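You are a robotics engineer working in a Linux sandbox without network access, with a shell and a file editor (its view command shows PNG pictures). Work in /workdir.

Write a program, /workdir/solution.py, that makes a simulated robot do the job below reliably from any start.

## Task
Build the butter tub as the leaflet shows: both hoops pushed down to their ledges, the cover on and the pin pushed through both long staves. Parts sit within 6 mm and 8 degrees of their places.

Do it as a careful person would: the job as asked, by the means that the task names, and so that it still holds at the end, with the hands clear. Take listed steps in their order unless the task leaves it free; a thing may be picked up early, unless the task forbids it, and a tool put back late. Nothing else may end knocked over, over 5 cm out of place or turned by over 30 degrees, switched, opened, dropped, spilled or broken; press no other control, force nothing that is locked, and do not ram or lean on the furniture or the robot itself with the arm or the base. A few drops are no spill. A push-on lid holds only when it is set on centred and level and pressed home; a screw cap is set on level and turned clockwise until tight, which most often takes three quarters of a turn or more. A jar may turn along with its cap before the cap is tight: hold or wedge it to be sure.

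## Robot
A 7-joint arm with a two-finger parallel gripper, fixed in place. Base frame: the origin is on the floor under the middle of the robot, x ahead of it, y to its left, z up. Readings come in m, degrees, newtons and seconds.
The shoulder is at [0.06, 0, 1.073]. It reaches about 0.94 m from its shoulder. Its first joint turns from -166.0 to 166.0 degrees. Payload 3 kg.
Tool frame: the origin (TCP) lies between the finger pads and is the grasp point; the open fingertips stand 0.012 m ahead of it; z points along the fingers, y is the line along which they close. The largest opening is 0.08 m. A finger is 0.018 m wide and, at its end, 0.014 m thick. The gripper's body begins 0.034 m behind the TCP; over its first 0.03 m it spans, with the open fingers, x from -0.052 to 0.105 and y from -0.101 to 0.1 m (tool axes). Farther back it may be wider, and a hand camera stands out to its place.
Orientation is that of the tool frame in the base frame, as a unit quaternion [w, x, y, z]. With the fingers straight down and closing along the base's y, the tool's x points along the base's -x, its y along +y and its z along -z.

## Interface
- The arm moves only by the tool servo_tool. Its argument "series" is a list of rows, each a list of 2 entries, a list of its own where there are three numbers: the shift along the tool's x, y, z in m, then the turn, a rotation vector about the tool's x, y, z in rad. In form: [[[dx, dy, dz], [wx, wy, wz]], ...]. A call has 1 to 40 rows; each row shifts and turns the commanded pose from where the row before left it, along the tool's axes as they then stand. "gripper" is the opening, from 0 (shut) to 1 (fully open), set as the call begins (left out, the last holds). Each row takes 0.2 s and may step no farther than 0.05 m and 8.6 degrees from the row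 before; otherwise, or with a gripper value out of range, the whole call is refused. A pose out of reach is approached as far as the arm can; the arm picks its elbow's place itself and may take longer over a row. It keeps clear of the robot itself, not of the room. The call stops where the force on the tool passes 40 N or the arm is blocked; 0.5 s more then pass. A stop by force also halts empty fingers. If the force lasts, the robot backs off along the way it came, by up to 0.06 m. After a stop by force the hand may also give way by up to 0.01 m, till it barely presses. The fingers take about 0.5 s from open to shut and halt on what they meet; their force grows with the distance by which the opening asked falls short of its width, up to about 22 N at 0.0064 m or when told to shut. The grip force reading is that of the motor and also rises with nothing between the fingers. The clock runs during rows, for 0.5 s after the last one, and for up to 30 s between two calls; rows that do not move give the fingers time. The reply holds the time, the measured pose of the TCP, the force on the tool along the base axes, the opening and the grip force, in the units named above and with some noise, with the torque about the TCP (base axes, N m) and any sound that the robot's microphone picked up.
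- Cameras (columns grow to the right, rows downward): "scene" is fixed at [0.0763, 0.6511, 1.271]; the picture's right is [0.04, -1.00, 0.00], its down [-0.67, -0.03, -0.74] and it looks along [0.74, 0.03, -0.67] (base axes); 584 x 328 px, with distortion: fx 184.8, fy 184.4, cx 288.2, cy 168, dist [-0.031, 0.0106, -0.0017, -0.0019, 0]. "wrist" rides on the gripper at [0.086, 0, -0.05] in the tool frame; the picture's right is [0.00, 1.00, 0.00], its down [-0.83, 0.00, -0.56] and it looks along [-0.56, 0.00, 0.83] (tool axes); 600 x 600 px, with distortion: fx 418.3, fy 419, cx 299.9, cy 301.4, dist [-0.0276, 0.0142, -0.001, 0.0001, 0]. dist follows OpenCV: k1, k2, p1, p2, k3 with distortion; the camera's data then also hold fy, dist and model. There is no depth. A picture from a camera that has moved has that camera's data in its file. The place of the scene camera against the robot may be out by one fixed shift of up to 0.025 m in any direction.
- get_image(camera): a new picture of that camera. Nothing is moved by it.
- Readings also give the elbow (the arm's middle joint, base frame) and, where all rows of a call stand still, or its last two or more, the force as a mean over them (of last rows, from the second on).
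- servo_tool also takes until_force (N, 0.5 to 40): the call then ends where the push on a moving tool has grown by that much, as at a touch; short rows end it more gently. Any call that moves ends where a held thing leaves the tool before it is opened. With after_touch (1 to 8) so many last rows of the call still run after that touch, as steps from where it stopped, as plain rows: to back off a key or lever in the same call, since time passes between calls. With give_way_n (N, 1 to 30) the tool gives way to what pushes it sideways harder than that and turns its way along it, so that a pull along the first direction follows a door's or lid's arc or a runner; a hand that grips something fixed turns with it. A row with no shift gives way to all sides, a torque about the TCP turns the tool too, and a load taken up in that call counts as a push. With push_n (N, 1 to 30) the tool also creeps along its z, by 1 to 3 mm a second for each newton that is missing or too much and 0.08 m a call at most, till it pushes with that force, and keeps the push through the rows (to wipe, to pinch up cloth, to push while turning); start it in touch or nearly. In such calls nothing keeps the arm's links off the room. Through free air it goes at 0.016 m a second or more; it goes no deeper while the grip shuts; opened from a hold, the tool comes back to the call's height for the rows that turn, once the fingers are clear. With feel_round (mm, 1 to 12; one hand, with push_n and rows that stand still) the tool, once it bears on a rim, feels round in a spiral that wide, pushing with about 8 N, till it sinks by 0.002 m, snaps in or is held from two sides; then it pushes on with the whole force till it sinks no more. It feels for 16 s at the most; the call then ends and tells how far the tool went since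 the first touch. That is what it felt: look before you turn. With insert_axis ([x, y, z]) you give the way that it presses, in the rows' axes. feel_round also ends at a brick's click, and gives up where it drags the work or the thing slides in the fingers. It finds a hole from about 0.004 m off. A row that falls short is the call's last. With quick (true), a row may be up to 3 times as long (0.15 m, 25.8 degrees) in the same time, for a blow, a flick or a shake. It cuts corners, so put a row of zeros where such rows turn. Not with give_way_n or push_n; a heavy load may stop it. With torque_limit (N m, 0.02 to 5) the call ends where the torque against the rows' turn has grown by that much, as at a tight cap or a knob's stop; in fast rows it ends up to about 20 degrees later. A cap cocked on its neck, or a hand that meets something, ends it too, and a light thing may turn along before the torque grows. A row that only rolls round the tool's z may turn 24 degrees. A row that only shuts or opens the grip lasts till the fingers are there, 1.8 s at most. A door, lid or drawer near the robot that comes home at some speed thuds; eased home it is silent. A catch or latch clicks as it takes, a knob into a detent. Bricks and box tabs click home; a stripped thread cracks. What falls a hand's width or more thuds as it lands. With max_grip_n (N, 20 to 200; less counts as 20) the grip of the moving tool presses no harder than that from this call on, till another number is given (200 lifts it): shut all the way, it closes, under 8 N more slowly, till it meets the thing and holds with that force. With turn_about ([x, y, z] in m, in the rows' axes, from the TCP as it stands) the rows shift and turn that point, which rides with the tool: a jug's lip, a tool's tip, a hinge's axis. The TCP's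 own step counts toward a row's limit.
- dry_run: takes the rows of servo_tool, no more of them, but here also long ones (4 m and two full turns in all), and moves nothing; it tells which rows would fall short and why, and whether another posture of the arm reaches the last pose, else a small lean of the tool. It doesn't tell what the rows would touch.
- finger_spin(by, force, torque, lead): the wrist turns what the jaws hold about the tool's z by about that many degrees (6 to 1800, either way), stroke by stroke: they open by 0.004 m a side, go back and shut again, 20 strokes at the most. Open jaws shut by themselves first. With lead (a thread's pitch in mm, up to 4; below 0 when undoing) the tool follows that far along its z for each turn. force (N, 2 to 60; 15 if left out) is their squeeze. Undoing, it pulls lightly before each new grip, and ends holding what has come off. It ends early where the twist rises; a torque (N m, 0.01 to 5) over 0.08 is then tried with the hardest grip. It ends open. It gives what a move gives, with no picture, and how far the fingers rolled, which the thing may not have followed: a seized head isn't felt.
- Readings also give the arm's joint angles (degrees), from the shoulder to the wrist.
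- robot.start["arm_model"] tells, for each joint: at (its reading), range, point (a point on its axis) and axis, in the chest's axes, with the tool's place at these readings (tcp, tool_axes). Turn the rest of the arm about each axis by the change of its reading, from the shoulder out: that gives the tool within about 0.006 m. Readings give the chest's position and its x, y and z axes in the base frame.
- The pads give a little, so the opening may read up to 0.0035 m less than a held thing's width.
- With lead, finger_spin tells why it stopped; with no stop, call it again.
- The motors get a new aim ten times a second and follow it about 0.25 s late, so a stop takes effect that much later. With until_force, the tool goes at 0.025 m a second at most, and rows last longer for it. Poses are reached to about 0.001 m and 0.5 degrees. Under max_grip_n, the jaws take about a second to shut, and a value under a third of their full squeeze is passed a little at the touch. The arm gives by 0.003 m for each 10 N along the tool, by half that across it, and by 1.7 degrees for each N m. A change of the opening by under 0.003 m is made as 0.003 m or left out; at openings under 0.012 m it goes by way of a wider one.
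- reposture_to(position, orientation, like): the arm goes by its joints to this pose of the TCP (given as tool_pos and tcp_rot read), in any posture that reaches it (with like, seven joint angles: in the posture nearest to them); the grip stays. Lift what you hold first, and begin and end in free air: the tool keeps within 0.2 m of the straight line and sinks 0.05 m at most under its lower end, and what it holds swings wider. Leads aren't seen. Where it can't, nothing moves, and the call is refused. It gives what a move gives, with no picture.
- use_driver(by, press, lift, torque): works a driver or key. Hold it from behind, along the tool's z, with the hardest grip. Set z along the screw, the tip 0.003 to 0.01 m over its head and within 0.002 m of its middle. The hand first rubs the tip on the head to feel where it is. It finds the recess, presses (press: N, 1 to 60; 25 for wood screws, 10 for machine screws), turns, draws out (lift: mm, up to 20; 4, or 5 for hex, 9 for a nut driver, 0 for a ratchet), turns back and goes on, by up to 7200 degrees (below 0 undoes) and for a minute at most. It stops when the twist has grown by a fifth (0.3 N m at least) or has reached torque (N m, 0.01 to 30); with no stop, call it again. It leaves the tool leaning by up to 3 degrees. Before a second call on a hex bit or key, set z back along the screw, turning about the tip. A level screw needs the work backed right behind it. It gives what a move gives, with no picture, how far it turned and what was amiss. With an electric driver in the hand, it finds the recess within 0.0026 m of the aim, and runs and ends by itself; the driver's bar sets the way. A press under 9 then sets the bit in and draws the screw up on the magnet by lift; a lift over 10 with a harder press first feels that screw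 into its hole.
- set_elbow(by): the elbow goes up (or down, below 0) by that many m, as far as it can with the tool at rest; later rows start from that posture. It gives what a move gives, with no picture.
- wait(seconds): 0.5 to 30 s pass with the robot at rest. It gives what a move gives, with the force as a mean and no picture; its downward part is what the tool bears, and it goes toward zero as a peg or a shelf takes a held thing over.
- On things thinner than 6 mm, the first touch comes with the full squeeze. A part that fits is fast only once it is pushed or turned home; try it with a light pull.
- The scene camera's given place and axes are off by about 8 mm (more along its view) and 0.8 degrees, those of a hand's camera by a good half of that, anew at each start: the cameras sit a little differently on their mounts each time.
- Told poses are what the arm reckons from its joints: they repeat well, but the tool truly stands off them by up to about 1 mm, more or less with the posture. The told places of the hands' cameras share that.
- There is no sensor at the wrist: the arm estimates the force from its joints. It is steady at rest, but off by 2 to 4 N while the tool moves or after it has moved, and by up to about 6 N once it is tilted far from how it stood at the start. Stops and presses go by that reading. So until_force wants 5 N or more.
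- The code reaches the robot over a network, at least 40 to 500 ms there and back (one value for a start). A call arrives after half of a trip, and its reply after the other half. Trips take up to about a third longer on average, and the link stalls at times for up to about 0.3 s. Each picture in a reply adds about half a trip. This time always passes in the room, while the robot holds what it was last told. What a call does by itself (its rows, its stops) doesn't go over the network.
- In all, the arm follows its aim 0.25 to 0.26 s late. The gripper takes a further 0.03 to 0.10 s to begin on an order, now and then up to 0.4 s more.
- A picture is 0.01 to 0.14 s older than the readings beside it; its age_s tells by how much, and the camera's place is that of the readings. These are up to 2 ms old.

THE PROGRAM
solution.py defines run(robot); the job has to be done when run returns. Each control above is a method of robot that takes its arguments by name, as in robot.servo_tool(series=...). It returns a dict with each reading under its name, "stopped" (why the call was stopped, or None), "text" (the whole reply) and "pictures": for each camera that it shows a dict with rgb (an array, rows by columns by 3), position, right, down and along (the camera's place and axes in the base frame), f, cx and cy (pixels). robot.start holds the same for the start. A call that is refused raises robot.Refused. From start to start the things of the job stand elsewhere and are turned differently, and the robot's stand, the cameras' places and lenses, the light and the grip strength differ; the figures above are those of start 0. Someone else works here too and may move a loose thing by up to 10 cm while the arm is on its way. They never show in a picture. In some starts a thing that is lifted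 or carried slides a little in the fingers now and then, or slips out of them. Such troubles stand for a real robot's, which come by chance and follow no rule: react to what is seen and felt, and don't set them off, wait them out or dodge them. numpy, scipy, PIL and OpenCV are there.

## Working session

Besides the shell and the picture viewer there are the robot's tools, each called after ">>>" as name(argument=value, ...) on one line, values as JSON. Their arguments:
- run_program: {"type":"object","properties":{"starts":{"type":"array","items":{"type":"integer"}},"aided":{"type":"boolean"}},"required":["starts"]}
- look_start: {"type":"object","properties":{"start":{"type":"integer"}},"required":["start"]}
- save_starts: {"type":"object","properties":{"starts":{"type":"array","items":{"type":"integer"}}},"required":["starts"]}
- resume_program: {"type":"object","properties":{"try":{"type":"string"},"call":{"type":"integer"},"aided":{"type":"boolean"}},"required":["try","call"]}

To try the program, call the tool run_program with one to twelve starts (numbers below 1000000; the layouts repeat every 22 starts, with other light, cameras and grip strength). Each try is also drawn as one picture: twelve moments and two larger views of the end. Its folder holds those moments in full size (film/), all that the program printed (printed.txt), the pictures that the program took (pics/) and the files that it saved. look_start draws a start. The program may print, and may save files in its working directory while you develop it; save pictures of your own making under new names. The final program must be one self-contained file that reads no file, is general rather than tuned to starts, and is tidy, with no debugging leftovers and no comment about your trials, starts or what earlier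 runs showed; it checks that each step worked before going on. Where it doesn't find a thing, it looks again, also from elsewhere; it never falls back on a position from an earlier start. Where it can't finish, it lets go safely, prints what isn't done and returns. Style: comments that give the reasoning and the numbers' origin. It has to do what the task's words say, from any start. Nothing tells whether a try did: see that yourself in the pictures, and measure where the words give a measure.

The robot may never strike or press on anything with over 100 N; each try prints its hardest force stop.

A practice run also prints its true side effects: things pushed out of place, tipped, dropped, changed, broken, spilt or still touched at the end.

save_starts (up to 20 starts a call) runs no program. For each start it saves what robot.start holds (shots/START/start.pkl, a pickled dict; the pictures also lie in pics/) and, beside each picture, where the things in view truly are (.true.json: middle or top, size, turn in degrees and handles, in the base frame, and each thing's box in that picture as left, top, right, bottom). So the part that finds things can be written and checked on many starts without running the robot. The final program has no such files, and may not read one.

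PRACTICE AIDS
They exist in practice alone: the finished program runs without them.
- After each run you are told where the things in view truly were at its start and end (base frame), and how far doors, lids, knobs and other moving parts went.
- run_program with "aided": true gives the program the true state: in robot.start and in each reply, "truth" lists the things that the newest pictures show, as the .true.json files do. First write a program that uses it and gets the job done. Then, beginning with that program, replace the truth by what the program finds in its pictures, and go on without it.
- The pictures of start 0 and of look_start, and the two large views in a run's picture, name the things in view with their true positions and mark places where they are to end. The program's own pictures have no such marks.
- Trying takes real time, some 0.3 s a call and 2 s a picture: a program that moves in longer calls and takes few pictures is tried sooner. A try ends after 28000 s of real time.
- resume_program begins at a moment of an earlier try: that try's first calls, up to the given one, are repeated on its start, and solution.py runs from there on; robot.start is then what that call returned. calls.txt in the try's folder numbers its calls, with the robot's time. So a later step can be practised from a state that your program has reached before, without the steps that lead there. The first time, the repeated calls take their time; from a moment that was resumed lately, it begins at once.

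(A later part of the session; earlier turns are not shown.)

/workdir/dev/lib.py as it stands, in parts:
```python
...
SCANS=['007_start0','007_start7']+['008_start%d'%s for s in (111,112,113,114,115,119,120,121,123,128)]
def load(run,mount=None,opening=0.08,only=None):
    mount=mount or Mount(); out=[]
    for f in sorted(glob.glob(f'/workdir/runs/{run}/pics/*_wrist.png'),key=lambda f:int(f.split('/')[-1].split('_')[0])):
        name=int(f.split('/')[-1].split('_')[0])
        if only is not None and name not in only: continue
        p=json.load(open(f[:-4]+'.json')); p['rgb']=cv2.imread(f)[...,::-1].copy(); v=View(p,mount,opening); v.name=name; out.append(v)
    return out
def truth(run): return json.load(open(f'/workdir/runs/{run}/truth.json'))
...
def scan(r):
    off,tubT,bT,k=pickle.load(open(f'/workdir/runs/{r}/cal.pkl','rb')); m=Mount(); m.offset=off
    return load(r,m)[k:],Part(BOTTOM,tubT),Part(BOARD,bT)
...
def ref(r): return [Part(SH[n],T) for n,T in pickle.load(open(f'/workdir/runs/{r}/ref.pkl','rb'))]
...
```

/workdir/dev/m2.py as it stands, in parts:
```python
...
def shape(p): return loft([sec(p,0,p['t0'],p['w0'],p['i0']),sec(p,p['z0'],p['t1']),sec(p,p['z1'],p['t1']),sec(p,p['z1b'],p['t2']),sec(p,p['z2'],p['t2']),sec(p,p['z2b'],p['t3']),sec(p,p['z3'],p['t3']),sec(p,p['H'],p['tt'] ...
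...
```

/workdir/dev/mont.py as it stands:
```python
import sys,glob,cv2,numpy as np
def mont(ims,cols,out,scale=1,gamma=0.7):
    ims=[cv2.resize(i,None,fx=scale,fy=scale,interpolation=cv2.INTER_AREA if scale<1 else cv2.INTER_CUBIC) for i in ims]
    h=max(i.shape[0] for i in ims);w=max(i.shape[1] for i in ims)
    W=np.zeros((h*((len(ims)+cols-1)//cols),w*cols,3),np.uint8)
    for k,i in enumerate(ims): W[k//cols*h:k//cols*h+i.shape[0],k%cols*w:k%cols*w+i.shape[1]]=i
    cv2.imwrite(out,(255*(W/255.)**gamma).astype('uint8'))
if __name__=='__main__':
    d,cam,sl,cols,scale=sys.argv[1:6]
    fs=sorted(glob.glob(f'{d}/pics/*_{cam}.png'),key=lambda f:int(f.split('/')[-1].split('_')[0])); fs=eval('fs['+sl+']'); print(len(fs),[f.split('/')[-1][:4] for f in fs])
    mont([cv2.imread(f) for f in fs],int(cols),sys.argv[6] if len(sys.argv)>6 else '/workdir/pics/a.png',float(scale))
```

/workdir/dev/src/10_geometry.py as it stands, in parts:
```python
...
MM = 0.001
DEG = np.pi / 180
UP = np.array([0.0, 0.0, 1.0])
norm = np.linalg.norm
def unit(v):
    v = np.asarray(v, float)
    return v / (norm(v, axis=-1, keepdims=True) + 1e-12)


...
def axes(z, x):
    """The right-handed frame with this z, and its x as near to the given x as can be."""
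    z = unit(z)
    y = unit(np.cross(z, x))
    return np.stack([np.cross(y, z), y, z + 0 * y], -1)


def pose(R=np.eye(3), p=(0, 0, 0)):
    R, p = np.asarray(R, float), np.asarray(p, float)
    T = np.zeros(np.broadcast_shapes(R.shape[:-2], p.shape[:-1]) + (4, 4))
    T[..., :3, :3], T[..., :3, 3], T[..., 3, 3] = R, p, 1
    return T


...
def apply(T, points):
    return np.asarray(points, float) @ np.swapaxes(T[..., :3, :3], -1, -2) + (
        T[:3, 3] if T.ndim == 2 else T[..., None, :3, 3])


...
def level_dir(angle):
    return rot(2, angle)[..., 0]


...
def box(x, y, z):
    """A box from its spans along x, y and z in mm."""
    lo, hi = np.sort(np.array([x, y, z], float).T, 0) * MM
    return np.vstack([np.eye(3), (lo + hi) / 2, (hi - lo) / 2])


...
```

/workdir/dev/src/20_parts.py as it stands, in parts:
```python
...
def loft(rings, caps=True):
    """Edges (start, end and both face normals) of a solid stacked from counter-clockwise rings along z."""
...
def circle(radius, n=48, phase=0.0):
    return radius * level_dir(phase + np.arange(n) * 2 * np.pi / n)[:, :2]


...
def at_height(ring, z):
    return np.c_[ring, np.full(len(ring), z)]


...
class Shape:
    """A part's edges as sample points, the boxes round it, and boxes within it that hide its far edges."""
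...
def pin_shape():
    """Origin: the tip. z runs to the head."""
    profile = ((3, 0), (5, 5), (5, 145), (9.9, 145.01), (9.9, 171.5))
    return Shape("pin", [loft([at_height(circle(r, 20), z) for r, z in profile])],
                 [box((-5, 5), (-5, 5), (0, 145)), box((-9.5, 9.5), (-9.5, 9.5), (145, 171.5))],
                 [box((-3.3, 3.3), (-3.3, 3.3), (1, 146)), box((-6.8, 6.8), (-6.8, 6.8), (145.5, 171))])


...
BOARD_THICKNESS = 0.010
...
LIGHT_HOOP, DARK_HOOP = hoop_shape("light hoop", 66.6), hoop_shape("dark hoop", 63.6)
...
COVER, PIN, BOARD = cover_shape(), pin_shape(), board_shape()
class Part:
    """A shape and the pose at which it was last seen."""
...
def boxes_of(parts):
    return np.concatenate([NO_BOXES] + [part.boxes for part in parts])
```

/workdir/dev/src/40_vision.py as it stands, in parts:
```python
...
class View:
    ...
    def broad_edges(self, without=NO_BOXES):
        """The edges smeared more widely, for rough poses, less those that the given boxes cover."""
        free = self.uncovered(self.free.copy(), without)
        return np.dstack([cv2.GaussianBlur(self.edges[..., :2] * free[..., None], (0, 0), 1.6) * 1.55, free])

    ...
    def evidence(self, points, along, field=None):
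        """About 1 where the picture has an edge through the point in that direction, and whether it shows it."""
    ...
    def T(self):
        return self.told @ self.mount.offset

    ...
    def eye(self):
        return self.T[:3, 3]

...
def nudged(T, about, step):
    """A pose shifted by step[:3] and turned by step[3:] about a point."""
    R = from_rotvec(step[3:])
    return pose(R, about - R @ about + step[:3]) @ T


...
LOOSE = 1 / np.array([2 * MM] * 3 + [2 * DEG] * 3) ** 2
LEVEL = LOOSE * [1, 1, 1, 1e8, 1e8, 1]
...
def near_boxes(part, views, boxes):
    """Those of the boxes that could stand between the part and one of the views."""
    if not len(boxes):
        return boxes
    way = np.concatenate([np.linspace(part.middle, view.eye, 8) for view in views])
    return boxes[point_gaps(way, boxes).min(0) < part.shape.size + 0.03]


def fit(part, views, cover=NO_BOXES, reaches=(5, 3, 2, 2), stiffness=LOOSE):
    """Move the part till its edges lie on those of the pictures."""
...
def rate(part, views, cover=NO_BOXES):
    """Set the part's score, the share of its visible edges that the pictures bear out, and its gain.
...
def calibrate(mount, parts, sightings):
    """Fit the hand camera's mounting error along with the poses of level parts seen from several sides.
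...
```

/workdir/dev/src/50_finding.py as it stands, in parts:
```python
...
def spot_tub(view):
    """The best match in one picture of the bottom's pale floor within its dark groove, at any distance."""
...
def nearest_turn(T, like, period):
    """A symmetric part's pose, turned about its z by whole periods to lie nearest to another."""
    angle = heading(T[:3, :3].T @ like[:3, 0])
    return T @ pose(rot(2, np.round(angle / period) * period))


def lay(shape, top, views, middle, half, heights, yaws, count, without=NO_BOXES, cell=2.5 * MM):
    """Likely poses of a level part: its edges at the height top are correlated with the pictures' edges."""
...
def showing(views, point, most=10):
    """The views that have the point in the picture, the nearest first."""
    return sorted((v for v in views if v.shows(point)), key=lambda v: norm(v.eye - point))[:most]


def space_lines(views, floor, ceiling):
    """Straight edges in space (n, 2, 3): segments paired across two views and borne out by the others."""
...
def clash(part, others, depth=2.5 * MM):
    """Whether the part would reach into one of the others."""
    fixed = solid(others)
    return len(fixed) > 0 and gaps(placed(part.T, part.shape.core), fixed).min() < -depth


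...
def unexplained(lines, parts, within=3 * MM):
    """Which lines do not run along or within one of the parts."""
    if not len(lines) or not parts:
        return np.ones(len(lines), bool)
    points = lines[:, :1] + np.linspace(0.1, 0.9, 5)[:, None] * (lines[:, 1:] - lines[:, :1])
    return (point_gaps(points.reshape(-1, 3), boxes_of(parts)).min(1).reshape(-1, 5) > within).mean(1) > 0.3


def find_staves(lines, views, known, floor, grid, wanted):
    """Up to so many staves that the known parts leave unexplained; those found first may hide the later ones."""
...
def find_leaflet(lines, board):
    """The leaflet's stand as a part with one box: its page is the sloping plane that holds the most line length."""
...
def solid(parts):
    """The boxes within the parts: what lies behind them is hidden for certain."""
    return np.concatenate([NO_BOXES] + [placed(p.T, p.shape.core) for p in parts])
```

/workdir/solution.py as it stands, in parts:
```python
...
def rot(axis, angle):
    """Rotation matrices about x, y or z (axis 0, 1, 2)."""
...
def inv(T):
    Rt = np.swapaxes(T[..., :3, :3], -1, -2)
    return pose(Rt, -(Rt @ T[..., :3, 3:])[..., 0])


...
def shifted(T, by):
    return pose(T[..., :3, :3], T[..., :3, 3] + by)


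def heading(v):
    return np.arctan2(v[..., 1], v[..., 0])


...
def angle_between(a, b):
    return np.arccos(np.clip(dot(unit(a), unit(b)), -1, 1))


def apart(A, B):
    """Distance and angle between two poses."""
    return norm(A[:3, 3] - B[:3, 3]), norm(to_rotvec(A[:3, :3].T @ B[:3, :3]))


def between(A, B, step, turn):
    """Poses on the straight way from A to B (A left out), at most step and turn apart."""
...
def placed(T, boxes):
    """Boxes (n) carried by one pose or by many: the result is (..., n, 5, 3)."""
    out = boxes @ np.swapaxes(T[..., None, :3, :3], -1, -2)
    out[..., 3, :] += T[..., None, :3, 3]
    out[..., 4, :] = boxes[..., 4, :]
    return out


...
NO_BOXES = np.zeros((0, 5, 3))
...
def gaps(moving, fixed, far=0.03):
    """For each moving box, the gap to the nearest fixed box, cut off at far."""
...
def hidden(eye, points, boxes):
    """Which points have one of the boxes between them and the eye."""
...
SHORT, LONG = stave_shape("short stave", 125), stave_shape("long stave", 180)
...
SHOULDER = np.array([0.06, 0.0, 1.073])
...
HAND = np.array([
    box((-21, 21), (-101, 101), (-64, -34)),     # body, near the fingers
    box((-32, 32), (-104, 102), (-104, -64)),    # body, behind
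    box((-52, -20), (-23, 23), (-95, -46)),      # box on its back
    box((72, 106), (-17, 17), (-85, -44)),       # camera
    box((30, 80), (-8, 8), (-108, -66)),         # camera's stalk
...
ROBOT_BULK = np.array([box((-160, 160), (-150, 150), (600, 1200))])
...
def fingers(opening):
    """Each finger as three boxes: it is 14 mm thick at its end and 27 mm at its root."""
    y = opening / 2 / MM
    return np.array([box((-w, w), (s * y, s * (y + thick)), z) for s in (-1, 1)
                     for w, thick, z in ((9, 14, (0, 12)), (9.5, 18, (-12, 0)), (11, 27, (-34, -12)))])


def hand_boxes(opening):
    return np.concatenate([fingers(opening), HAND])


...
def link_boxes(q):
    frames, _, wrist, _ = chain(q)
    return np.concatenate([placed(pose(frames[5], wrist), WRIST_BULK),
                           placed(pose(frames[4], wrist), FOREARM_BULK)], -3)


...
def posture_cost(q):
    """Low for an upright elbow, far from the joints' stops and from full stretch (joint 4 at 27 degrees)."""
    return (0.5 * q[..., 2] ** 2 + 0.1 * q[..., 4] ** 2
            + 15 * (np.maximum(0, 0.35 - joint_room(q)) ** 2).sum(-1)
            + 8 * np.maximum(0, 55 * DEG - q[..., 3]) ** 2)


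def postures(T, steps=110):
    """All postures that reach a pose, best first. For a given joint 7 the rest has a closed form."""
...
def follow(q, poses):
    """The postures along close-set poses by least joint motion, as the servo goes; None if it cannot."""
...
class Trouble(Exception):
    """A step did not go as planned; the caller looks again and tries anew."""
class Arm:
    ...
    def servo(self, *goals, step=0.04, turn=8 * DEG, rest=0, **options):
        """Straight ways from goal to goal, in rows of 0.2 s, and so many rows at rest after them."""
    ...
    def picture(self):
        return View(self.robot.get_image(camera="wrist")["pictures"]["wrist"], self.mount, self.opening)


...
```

```bash
cd /workdir/dev; python3 - <<'E'
s=open('src/20_parts.py').read()
s=s.replace('''    return Shape("pin", [loft([at_height(circle(r, 20), z) for r, z in profile])],
                 [box((-5, 5), (-5, 5), (0, 145)), box((-9.5, 9.5), (-9.5, 9.5), (145, 171.5))],
                 [box((-3.3, 3.3), (-3.3, 3.3), (1, 146)), box((-6.8, 6.8), (-6.8, 6.8), (145.5, 171))])
''','''    return Shape("pin", [loft([at_height(circle(r, 20), z) for r, z in profile])],
                 [box((-5, 5), (-5, 5), (0, 145)), box((-9.5, 9.5), (-9.5, 9.5), (145, 171.5))],
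                 [box((-3.3, 3.3), (-3.3, 3.3), (1, 146)), box((-6.8, 6.8), (-6.8, 6.8), (145.5, 171))])
''')
open('src/20_parts.py','w').write(s)
E
cat >> src/50_finding.py <<'E'


def best_of(guesses, views, others, reaches=(7, 5, 3, 2, 2)):
    """Fit the guesses; the best one that is well borne out and takes no other part's room, or None."""
    found = []
    for guess in guesses:
        near = showing(views, guess.middle, 6)
        if len(near) > 1 and not clash(guess, others, 6 * MM):
            cover = near_boxes(guess, near, solid(others))
            if rate(fit(guess, near, cover, reaches), near, cover).score > 0.4 and not clash(guess, others):
                found.append(guess)
    return max(found, key=lambda p: p.score, default=None)


def find_flat(shape, views, others, middle, half, floor):
    """A hoop or the cover, lying on the table, on the board, or across the board's edge."""
    yaws = np.arange(18) * 10 * DEG if shape is COVER else [0]
    taken = boxes_of([p for p in others if p.shape is not BOARD])
    guesses = lay(shape, 17 * MM, views, middle, half, floor + np.array([2, 10, 18]) * MM, yaws, 5, taken)
    if shape is COVER:
        # Tipped onto its rim, the cover leans by some 12 degrees.
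        tips = [nudged(np.eye(4), shape.middle, np.r_[0, 0, 0, 10 * DEG * level_dir(k * np.pi / 3)]) for k in range(6)]
        guesses += [Part(shape, guess.T @ tip) for guess in guesses[:2] for tip in tips]
    return best_of(guesses, views, others)


def find_pin(lines, views, others, floor):
    """The pin: a rod beside one of the unexplained lines, slid along it to where its outline and head fit."""
    lines = lines[(norm(lines[:, 1] - lines[:, 0], axis=1) > 0.03) & unexplained(lines, others, MM)]
    fields = {view: view.broad_edges(solid([p for p in others if p.shape is not BOARD])) for view in views}
    guesses = []
    for line in lines[lines[..., 2].min(1) < floor + 0.06]:
        near = showing(views, line.mean(0), 5)
        along = unit(line[1] - line[0])
        if len(near) < 2 or abs(along[2]) > 0.8:
            continue
        side = unit(np.cross(along, UP))
        tips = line.mean(0) + np.array([-5, 0, 5])[:, None, None] * MM * side - np.arange(10, 150, 3)[:, None] * MM * along
        poses = np.concatenate([pose(axes(along, side), tips.reshape(-1, 3)),
                                pose(axes(-along, side), 2 * line.mean(0) - tips.reshape(-1, 3))])
        found = total = 0
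        for view in near:
            # The outline of a rod lies beside its axis as the eye sees it.
            across = unit(np.cross(along, view.eye - line.mean(0)))
            spine = apply(poses, np.outer([8, 30, 55, 80, 105, 135, 150, 158, 166, 0, 171], UP) * MM)
            widths = np.array([5] * 6 + [9.9] * 3 + [0, 0])[:, None] * MM
            for sign in (-1, 1):
                value, shown = view.evidence(spine + sign * widths * across, np.where(widths > 0, along, across), fields[view])
                found, total = found + np.minimum(value, 1).sum(1), total + (0.25 + 0.75 * shown).sum(1)
        guesses.append(Part(PIN, poses[(found / total).argmax()], (found / total).max()))
    guesses.sort(key=lambda g: -g.score)
    return best_of([g for g in guesses if not clash(g, others, 4 * MM)][:12], views, others, (4, 3, 2, 2))
E
cat > t.py <<'E'
from lib import *
for r in SCANS:
    V,tub,b=scan(r); floor=tub.T[2,3]-BOARD_THICKNESS; S=ref(r); T={x['name']:x for x in truth(r)}
    L,votes=pickle.load(open(f'/workdir/runs/{r}/lines.pkl','rb')); lf=find_leaflet(L,b); known=[tub,b,lf]+S; out=[]; P=[]
    for sh,n in ((LIGHT_HOOP,'light hoop'),(DARK_HOOP,'dark hoop'),(COVER,'tub cover'),(PIN,'locking pin')):
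        t=time.time()
        p=find_pin(L,V,known,floor) if sh is PIN else find_flat(sh,V[-10:],known,apply(b.T,(0.3,0,0)),0.3,floor)
        if p: known.append(p); P.append(p)
        out.append(f"{n[:5]} "+(f"s{p.score:.2f} d{norm(p.middle-T[n]['centre'])*1e3:.1f} t{np.degrees(np.arccos(p.T[2,2])):.0f}/{T[n]['tilt']}" if p and n in T else str(p and p.score))+f" {time.time()-t:.1f}s")
    print(r,' | '.join(out)); pickle.dump([(p.shape.name,p.T) for p in P],open(f'/workdir/runs/{r}/rest.pkl','wb'))
E
python3 t.py
```

```text
007_start0 light s0.57 d0.6 t0/0 0.7s | dark  s0.74 d0.5 t0/0 0.5s | tub c s0.68 d1.1 t1/0 1.2s | locki s0.48 d0.4 t84/6 0.9s
007_start7 light s0.51 d2.6 t0/0 0.7s | dark  s0.60 d3.5 t0/0 0.6s | tub c s0.60 d3.5 t1/0 1.3s | locki s0.45 d433.7 t92/2 0.9s
008_start111 light s0.68 d2.2 t0/0 0.7s | dark  s0.68 d2.2 t0/0 0.5s | tub c s0.78 d1.9 t1/0 1.3s | locki s0.62 d1.4 t88/2 0.9s
008_start112 light s0.69 d1.1 t0/0 0.7s | dark  s0.70 d0.4 t0/0 0.5s | tub c s0.77 d1.5 t12/12 1.1s | locki s0.69 d1.7 t90/0 0.9s
008_start113 light s0.76 d2.0 t0/0 0.7s | dark  s0.69 d2.3 t0/0 0.5s | tub c s0.75 d1.9 t0/0 1.3s | locki s0.64 d2.1 t90/0 0.9s
008_start114 light s0.69 d1.7 t1/0 0.7s | dark  s0.64 d1.4 t1/0 0.5s | tub c None 1.4s | locki s0.65 d1.3 t90/0 0.9s
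008_start115 light s0.69 d1.9 t0/0 0.7s | dark  s0.68 d1.2 t0/0 0.5s | tub c s0.45 d3.4 t6/11 1.3s | locki s0.54 d2.1 t90/0 1.0s
008_start119 light s0.64 d1.8 t0/0 0.7s | dark  s0.58 d1.1 t1/0 0.5s | tub c s0.74 d3.1 t11/11 1.1s | locki None 0.7s
008_start120 light s0.61 d0.7 t0/0 0.7s | dark  s0.75 d0.5 t1/0 0.5s | tub c s0.76 d1.4 t0/0 1.3s | locki s0.63 d1.7 t88/2 0.8s
008_start121 light s0.71 d2.4 t0/0 0.7s | dark  None 0.5s | tub c s0.73 d3.3 t1/0 1.2s | locki s0.69 d2.2 t90/0 0.8s
008_start123 light s0.62 d1.3 t0/0 0.7s | dark  s0.68 d1.7 t1/0 0.6s | tub c s0.70 d1.5 t12/12 1.4s | locki s0.69 d1.2 t90/0 0.8s
008_start128 light s0.70 d1.2 t0/0 0.6s | dark  s0.57 d1.2 t0/0 0.5s | tub c s0.75 d1.8 t1/0 1.3s | locki None 0.7s
```

```bash
cd /workdir/dev; cat > src/70_scene.py <<'E'
# ------------------------------------------------------------------ what stands where

KIT = {LONG: 2, SHORT: 8, LIGHT_HOOP: 1, DARK_HOOP: 1, COVER: 1, PIN: 1}
STAVES = (LONG, SHORT)


def below(z):
    return np.array([box((-2000, 2000), (-2000, 2000), (z / MM - 300, z / MM))])


def out_from_shoulder(points):
    return norm((points - SHOULDER)[..., :2], axis=-1)


class Scene:
    """The parts as last seen, and the ways to look at them."""

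    def __init__(self, arm):
        self.arm = arm
        self.tub = self.board = self.leaflet = None
        self.loose = []             # parts that lie about
        self.built = {}             # parts in their places, by the place's name
        self.clutter = NO_BOXES     # whatever else stands up from the table
        self.views = []             # pictures taken since the hand last touched anything
        # Till the table is known, the hand keeps above the height at which it started.
        self.unknown = below(min(arm.T[2, 3] - 0.04, SHOULDER[2] - 0.06))

    @property
    def floor(self):
        return self.tub.T[2, 3] - BOARD_THICKNESS

    def parts(self, *without):
        fixtures = [p for p in (self.tub, self.board, self.leaflet) if p]
        return [p for p in fixtures + self.loose + list(self.built.values()) if p not in without]

    def obstacles(self, *without):
        table = below(self.floor) if self.board else NO_BOXES
        return np.concatenate([ROBOT_BULK, table, self.unknown, self.clutter, boxes_of(self.parts(*without))])

    def missing(self, shape):
        return KIT[shape] - sum(p.shape is shape for p in self.parts())

    def on_board(self, *point):
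        return apply(self.board.T, point)

    def look(self, eye, target, rolls=None):
        view = look(self.arm, eye, target, self.obstacles(), rolls)
        if view:
            self.views.append(view)
        return view

    def find_tub(self):
        """Sweep the hand camera round from on high till it shows the tub's bottom."""
        tub = spot_tub(self.arm.picture())
        self.arm.servo(shifted(self.arm.T, max(0.03, SHOULDER[2] + 0.02 - self.arm.T[2, 3]) * UP))
        for reach, azimuth in [(r, a * DEG) for r in (0.55, 0.35, 0.75) for a in (20, 60, 100, -20, -60, -100)]:
            if tub.score > 0.55:
                break
            way = level_dir(azimuth)
            view = self.look(SHOULDER + 0.75 * reach * way + 0.16 * UP, SHOULDER + reach * way - 0.35 * UP)
            tub = spot_tub(view) if view else tub
        if tub.score <= 0.55:
            raise Trouble("the tub's bottom is not to be seen")
        self.tub = tub

    def find_board(self):
        """See the tub from several sides, which also shows how the camera sits on its mount; then find the board."""
        tub, mount = self.tub, self.arm.mount
        # The leaflet on its stand is the tallest thing near the work, at 0.26 m.
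        self.unknown = below(tub.T[2, 3] + 0.265)
        inward = heading(SHOULDER - tub.middle)
        sightings = []
        for side, lean, roll in ((0, 0.17, 0), (75, 0.15, 70), (-75, 0.15, -70), (0, 0.01, 130), (0, 0.06, -130)):
            eye = tub.middle + lean * level_dir(inward + side * DEG) + 0.35 * UP
            view = self.look(eye, tub.middle, (roll + np.array([0, -25, 25, -50, 50])) * DEG)
            own = view and spot_tub(view)
            if own and own.score > 0.5 and norm(own.middle - tub.middle) < 0.15:
                own.T = nearest_turn(own.T, (sightings[0][2] if sightings else own).T, 36 * DEG)
                sightings.append((0, view, own))
        if len(sightings) < 3:
            raise Trouble("the tub's bottom is not to be seen from enough sides")
        tub.T = sightings[0][2].T
        calibrate(mount, [tub], sightings)
        self.views = [view for _, view, _ in sightings]
        self.board = find_board(tub, self.views)
        if not self.board:
            raise Trouble("the board is not to be seen")
        tub.T = nearest_turn(tub.T, self.board.T, 36 * DEG)

    def recalibrate(self, views):
        """Many views of the racks and the tub fix the camera's mount to a few tenths of a millimetre."""
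        for reaches in ((10, 7, 4, 2), (5, 3, 2)):
            parts = [self.tub, self.board]
            sightings = [(k, view, rate(fit(Part(p.shape, p.T), [view], reaches=reaches, stiffness=LEVEL / 4), [view]))
                         for k, p in enumerate(parts) for view in views]
            calibrate(self.arm.mount, parts, [s for s in sightings if s[2].score > 0.3])

    def scan(self, stations):
        for eye, target in stations:
            self.look(self.on_board(*eye), self.on_board(*target))

    def survey(self):
        """Look over the whole board and find the kit's parts and all that stands about."""
        self.find_tub()
        self.find_board()
        self.scan([((x, -0.08, 0.39), (0.9 * x, 0.16, 0.03)) for x in (0.0, 0.15, 0.3, 0.45)]
                  + [((x, -0.24, 0.37), (x + 0.03, -0.06, 0)) for x in (0.44, 0.28, 0.12)])
        self.recalibrate(self.views)
        self.leaflet = find_leaflet(space_lines(self.views, self.floor, self.floor + 0.3)[0], self.board)
        if self.leaflet:
            self.unknown = below(self.floor + 0.2)      # a long stave may stand anywhere
        self.scan(STAVE_STATIONS)
        self.recalibrate(self.views)
        self.search(self.views)
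        self.unknown = NO_BOXES

    def search(self, views):
        """Find the missing parts in these views; what else stands up in them is kept as clutter."""
        lines, votes = space_lines(views, self.floor - 4 * MM, self.floor + 0.3)
        near = (np.abs(apply(inv(self.board.T), lines.mean(1))[:, :2] - (-0.05, 0)) < (0.7, 0.35)).all(1)
        lines, votes = lines[near], votes[near]
        for shape in (LIGHT_HOOP, DARK_HOOP, COVER):
            if self.missing(shape):
                for x in (0.3, -0.3):
                    part = find_flat(shape, views, self.parts(), self.on_board(x, 0, 0), 0.38, self.floor)
                    if part:
                        self.loose.append(part)
                        break
        wanted = self.missing(LONG) + self.missing(SHORT)
        if wanted > 0:
            x, y = np.meshgrid(np.arange(-0.66, 0.36, 0.003), np.arange(-0.26, 0.26, 0.003))
            grid = np.float32(apply(self.board.T, np.dstack([x, y, 0 * x])))
            self.loose += find_staves(lines, views, self.parts(), self.floor, grid, wanted)
        if self.missing(PIN):
            self.loose += filter(None, [find_pin(lines, views, self.parts(), self.floor)])
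        odd = (votes >= 3) & (lines[..., 2].max(1) > self.floor + 0.025) & unexplained(lines, self.parts(), 6 * MM)
        self.clutter = np.concatenate([NO_BOXES] + [post(line, self.floor) for line in lines[odd]])

    def inspect(self, part, count=2, distance=0.22):
        """Take close pictures of a part from sides that show much of it and lie well apart."""
        ways = np.array([np.cos(e) * level_dir(a) + np.sin(e) * UP
                         for e in (48 * DEG, 68 * DEG) for a in np.arange(10) * 36 * DEG])
        eyes = part.middle + distance * ways
        points, cover = apply(part.T, part.shape.points[::4]), boxes_of(self.parts(part, self.board, self.tub))
        merit = np.array([1 - hidden(eye, points, cover).mean() for eye in eyes])
        merit += 0.4 * np.abs(ways @ part.T[:3, 0]) * (part.shape in STAVES) - 8 * np.maximum(0, out_from_shoulder(eyes) - 0.7)
        views = []
        for _ in range(count + 3):
            spread = np.min([angle_between(ways, v.eye - part.middle) for v in views] + [np.full(len(ways), 45 * DEG)], 0)
            k = np.argmax(merit + 1.5 * spread - 0.4 * norm(eyes - self.arm.T[:3, 3], axis=1))
            merit[k] = -np.inf
            views += filter(None, [self.look(eyes[k], part.middle)])
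            if len(views) == count:
                break
        return views

    def refit(self, part, views, reaches=(5, 3, 2, 2), stiffness=LOOSE):
        """A copy of the part fitted to the views, with the other parts in the way."""
        cover = near_boxes(part, views, solid(self.parts(part)))
        return rate(fit(Part(part.shape, part.T), views, cover, reaches, stiffness), views, cover)


def post(line, floor):
    """A box from the table up to a line in space."""
    way = (line[1] - line[0]) * [1, 1, 0]
    half = norm(way) / 2 / MM + 3
    return placed(pose(rot(2, heading(way)), (*line.mean(0)[:2], floor)),
                  np.array([box((-half, half), (-3, 3), (0, (line[:, 2].max() - floor) / MM + 2))]))


# Eye and target in the board's frame: slanting views from the front and along the racks, which show standing
# staves, and views from above. Neighbours are some 0.13 m apart, so that each place is in five or more of them.
STAVE_STATIONS = ([((x, -0.34, 0.31), (x - 0.02, -0.06, 0.02)) for x in (0.0, -0.14, -0.28, -0.42)]
                  + [((-0.58, -0.22, 0.33), (-0.42, -0.06, 0.02))]
                  + [((x, -0.1, 0.37), (x - 0.03, -0.04, 0)) for x in (-0.52, -0.39, -0.26, -0.13)]
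                  + [((-0.06, 0.0, 0.3), (-0.28, 0.0, 0.02))]
                  + [((x, 0.06, 0.35), (x - 0.03, 0.05, 0)) for x in (-0.18, -0.31, -0.44)]
                  + [((-0.5, 0.0, 0.31), (-0.26, 0.0, 0.02))])
E
cat > src/80_handling.py <<'E'
# ------------------------------------------------------------------ grasps, and plans to move a part

PLAY = 4.5 * MM         # room between each finger and the part as the hand comes in
RELEASE = 2.5 * MM      # the same as it lets go
FINGER_ROOM, BODY_ROOM = 1.2 * MM, 4 * MM


class Grasps:
    """Ways to hold a shape: tool poses in its frame, the width between the fingers, and what speaks against each."""

    def __init__(self, T, width, cost):
        self.T, self.width, self.cost = np.asarray(T), np.asarray(width), np.asarray(cost, float)

    def __len__(self):
        return len(self.T)

    def __getitem__(self, which):
        return Grasps(self.T[which], self.width[which], self.cost[which])

    def hands(self, play):
        """The hand's boxes in the tool frame for each grasp."""
        spread = fingers(2.0) - fingers(0.0)
        spread = np.concatenate([spread, 0 * HAND])
        return hand_boxes(0.0) + spread * (self.width / 2 + play)[:, None, None, None]


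def grasps_from(shape, table):
    """Grasps from rows of (TCP in mm, way in, closing line, width in mm, cost), with the camera on either side."""
    rows = [(pose(axes(way, side * np.cross(closing, way)), np.array(tcp) * MM), width * MM, cost)
            for tcp, way, closing, width, cost in table for side in (1, -1)]
    grasps = Grasps(*zip(*rows))
    return grasps[gaps(placed(grasps.T, HAND), shape.boxes).min(1) > 2.5 * MM]


def stave_grasps(shape):
    top = shape.height / MM
    table = []
    # By the edges: the pads close on the outer corners, best within one step of the stave's length.
    steps = [(32, 10.9, 42.1), (42, 10.9, 42.1), (68, 8, 40.2), (76, 8, 40.2), (85, 8, 40.2)]
    for z, x, width in steps + [(z, 5.2, 38.4) for z in np.arange(top - 10, 106, -14)]:
        for angle in (0, 20, 35, 45, 52, 60, 68, 75, 82, 90, 100, 115):
            for side in (1, -1):
                way = np.array([side * np.sin(angle * DEG), 0, -np.cos(angle * DEG)])
                for short_by in (0, 4, 7, 9.5):
                    table.append(((x, 0, z) - short_by * way, way, (0, 1, 0), width,
                                  0.25 + 0.004 * short_by ** 2 + 0.004 * abs(z - 0.6 * top)))
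    # By the faces: the outer pad has to cover the crown of the arc, so it may be 7.5 mm off at most.
    for z, width in [(top - 9, 8), (top - 3, 8), (top + 1, 8), (top - 16, 8), (76, 11), (32, 14)] + [(125, 8)] * (top > 150):
        for angle in (0, 6, 12, 20, 35, 50, 65, 78, 90, 110):
            for side in (1, -1) if angle else (1,):
                way = np.array([0, side * np.sin(angle * DEG), -np.cos(angle * DEG)])
                for y in (-7.5, -4, 0, 4, 7.5):
                    table.append(((width / 2, y, z), way, (1, 0, 0), width,
                                  0.004 * y * y + 0.004 * angle + 0.004 * abs(z - top + 9) + 0.15 * (z > top - 5)))
    return grasps_from(shape, table)


def hoop_grasps(shape):
    """The wall is pinched by its upper part, so that the rest can go over the staves."""
    table = []
    for angle in np.arange(36) * 10 * DEG:
        out = level_dir(angle)
        for lean in (0, -20, 20, -35, 35):
            way = -np.cos(lean * DEG) * UP + np.sin(lean * DEG) * np.cross(UP, out)
            tip = shape.radius / MM * out + (9 + 9 * abs(np.sin(lean * DEG))) * UP
            table.append((tip - 12 * way, way, out, 5.1, 0.02 * abs(lean)))
    return grasps_from(shape, table)


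def cover_grasps():
    table = []
    for x in (0, -12, 12, -24, 24):
        for lean in (0, -15, 15, -30, 30, -45, 45):
            for roll in (0, -20, 20):
                way = rot(1, lean * DEG) @ -UP
                tip = np.array([x, 0, 19.5 + 9 * abs(np.sin(lean * DEG))])
                table += [(tip - 12 * way, way, (0, 1, 0), 14.8, 0.01 * abs(x) + 0.015 * abs(lean))] * (roll == 0)
    return grasps_from(COVER, table)


GRASPS = {LONG: stave_grasps(LONG), SHORT: stave_grasps(SHORT), COVER: cover_grasps(),
          LIGHT_HOOP: hoop_grasps(LIGHT_HOOP), DARK_HOOP: hoop_grasps(DARK_HOOP)}


def hand_room(tools, hands, obstacles):
    """For each tool pose, how much more room than they need the fingers and the rest of the hand have."""
    boxes = hands @ np.swapaxes(tools[:, None, :3, :3], -1, -2)
    boxes[..., 3, :] += tools[:, None, :3, 3]
    boxes[..., 4, :] = hands[..., 4, :]
    room = gaps(boxes, obstacles, 0.016)
    return np.minimum(room[:, :6].min(1) - FINGER_ROOM, (room[:, 6:].min(1) - BODY_ROOM) / 3)


def clear_grasps(grasps, T, play, obstacles):
    """For a part at T: each grasp's cost, infinite if the hand has no room, and the way by which it comes or goes."""
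    tools, hands = T @ grasps.T, grasps.hands(play)
    room = np.where(tools[:, 2, 2] < 0.05, np.inf, -1.0)
    live = np.flatnonzero(room > 0)
    room[live] = hand_room(tools[live], hands[live], obstacles)
    ways = np.zeros((len(tools), 3))
    back = -tools[:, :3, 2]
    rising = unit(UP - tools[:, 2:3, 1] * tools[:, :3, 1])
    left = np.flatnonzero(room > 0)
    for way in (back, unit(back + rising), rising):
        along = np.full(len(left), np.inf)
        for distance in (0.008, 0.02, 0.035, STAND_OFF):
            along = np.minimum(along, hand_room(shifted(tools[left], distance * way[left]), hands[left], obstacles))
        ways[left[along > 0]] = STAND_OFF * way[left[along > 0]]
        room[left[along > 0]] = np.minimum(room[left], along)[along > 0]
        left = left[along <= 0]
    room[left] = -1
    return np.where(room > 0, 0.6 * np.exp(-np.maximum(room, 0) / (1.5 * MM)), np.inf), ways


STAND_OFF = 0.055


def stance(T, offsets, obstacles):
    """A posture for the tool pose from which it can go straight by each offset: its cost, and the postures there."""
    options = postures(T)
    for q in options[::7][:4]:
        ways = [follow(q, between(T, shifted(T, offset), 0.025, 1)) for offset in offsets]
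        if all(way is not None for way in ways) and gaps(link_boxes(np.concatenate([[q]] + ways)), obstacles).min() > 0.012:
            return posture_cost(q), [way[-1] for way in ways]
    return np.inf, None
E
cat > build.py <<'E'
import glob,sys
src=''.join(open(f).read().rstrip()+'\n\n\n' for f in sorted(glob.glob('/workdir/dev/src/*.py')))
if len(sys.argv)>1: src+=open('/workdir/dev/devkit.py').read()+'\n\n'+open(sys.argv[1]).read()
open('/workdir/solution.py','w').write(src.rstrip()+'\n')
E
cat > t.py <<'E'
from lib import *
print({s.name:len(g) for s,g in GRASPS.items()})
r='008_start113'; V,tub,b=scan(r); S=ref(r)
for p in S:
    obs=np.concatenate([below(0.72),boxes_of([tub,b]+[q for q in S if q is not p])]); t=time.time()
    c,w=clear_grasps(GRASPS[p.shape],p.T,PLAY,obs); t1=time.time()-t; k=np.argmin(c+GRASPS[p.shape].cost)
    print(round(np.degrees(np.arccos(p.T[2,2]))),np.isfinite(c).sum(),round(t1,2),c[k],stance(p.T@GRASPS[p.shape].T[k],[w[k],0.05*UP],obs)[0],round(time.time()-t-t1,3))
E
python3 t.py
```

```text
{'long stave': 2198, 'short stave': 1700, 'cover': 70, 'light hoop': 360, 'dark hoop': 360}
94 0 0.02 inf inf 0.001
94 0 0.02 inf inf 0.003
94 0 0.03 inf inf 0.0
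0 980 0.12 0.041690070733680924 0.0009888368698992445 0.002
74 0 0.05 inf 0.17970744692782006 0.002
91 223 0.05 0.041690070733680924 0.4224984181478657 0.002
73 100 0.06 0.041690070733680924 0.0033680707733820033 0.003
0 863 0.14 0.041690070733680924 0.00040488494633384857 0.002
96 19 0.02 0.3118869074256871 0.002189595114275061 0.002
94 0 0.04 inf inf 0.002
```

```bash
cd /workdir; ls; ls dev dev/src; wc -l dev/src/*; cat dev/build.py
```

```text
dev
lsT.py
pics
runs
shots
solution.py
start0
dev:
D1.npy
ba.py
build.py
cal.py
explib.py
gfit.py
kin.py
lib.py
m1.py
m2.py
m3.py
m4.py
m5.py
meas.py
mont.py
o1.txt
o2.txt
ref.py
src
st.py
stave.pkl
t.py
tub.pkl

dev/src:
10_geometry.py
20_parts.py
30_arm.py
40_vision.py
50_finding.py
60_motion.py
70_scene.py
80_handling.py
  179 dev/src/10_geometry.py
  201 dev/src/20_parts.py
  120 dev/src/30_arm.py
  278 dev/src/40_vision.py
  437 dev/src/50_finding.py
  164 dev/src/60_motion.py
  178 dev/src/70_scene.py
  125 dev/src/80_handling.py
 1682 total
import glob,sys
src=''.join(open(f).read().rstrip()+'\n\n\n' for f in sorted(glob.glob('/workdir/dev/src/*.py')))
if len(sys.argv)>1: src+=open('/workdir/dev/devkit.py').read()+'\n\n'+open(sys.argv[1]).read()
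open('/workdir/solution.py','w').write(src.rstrip()+'\n')
```

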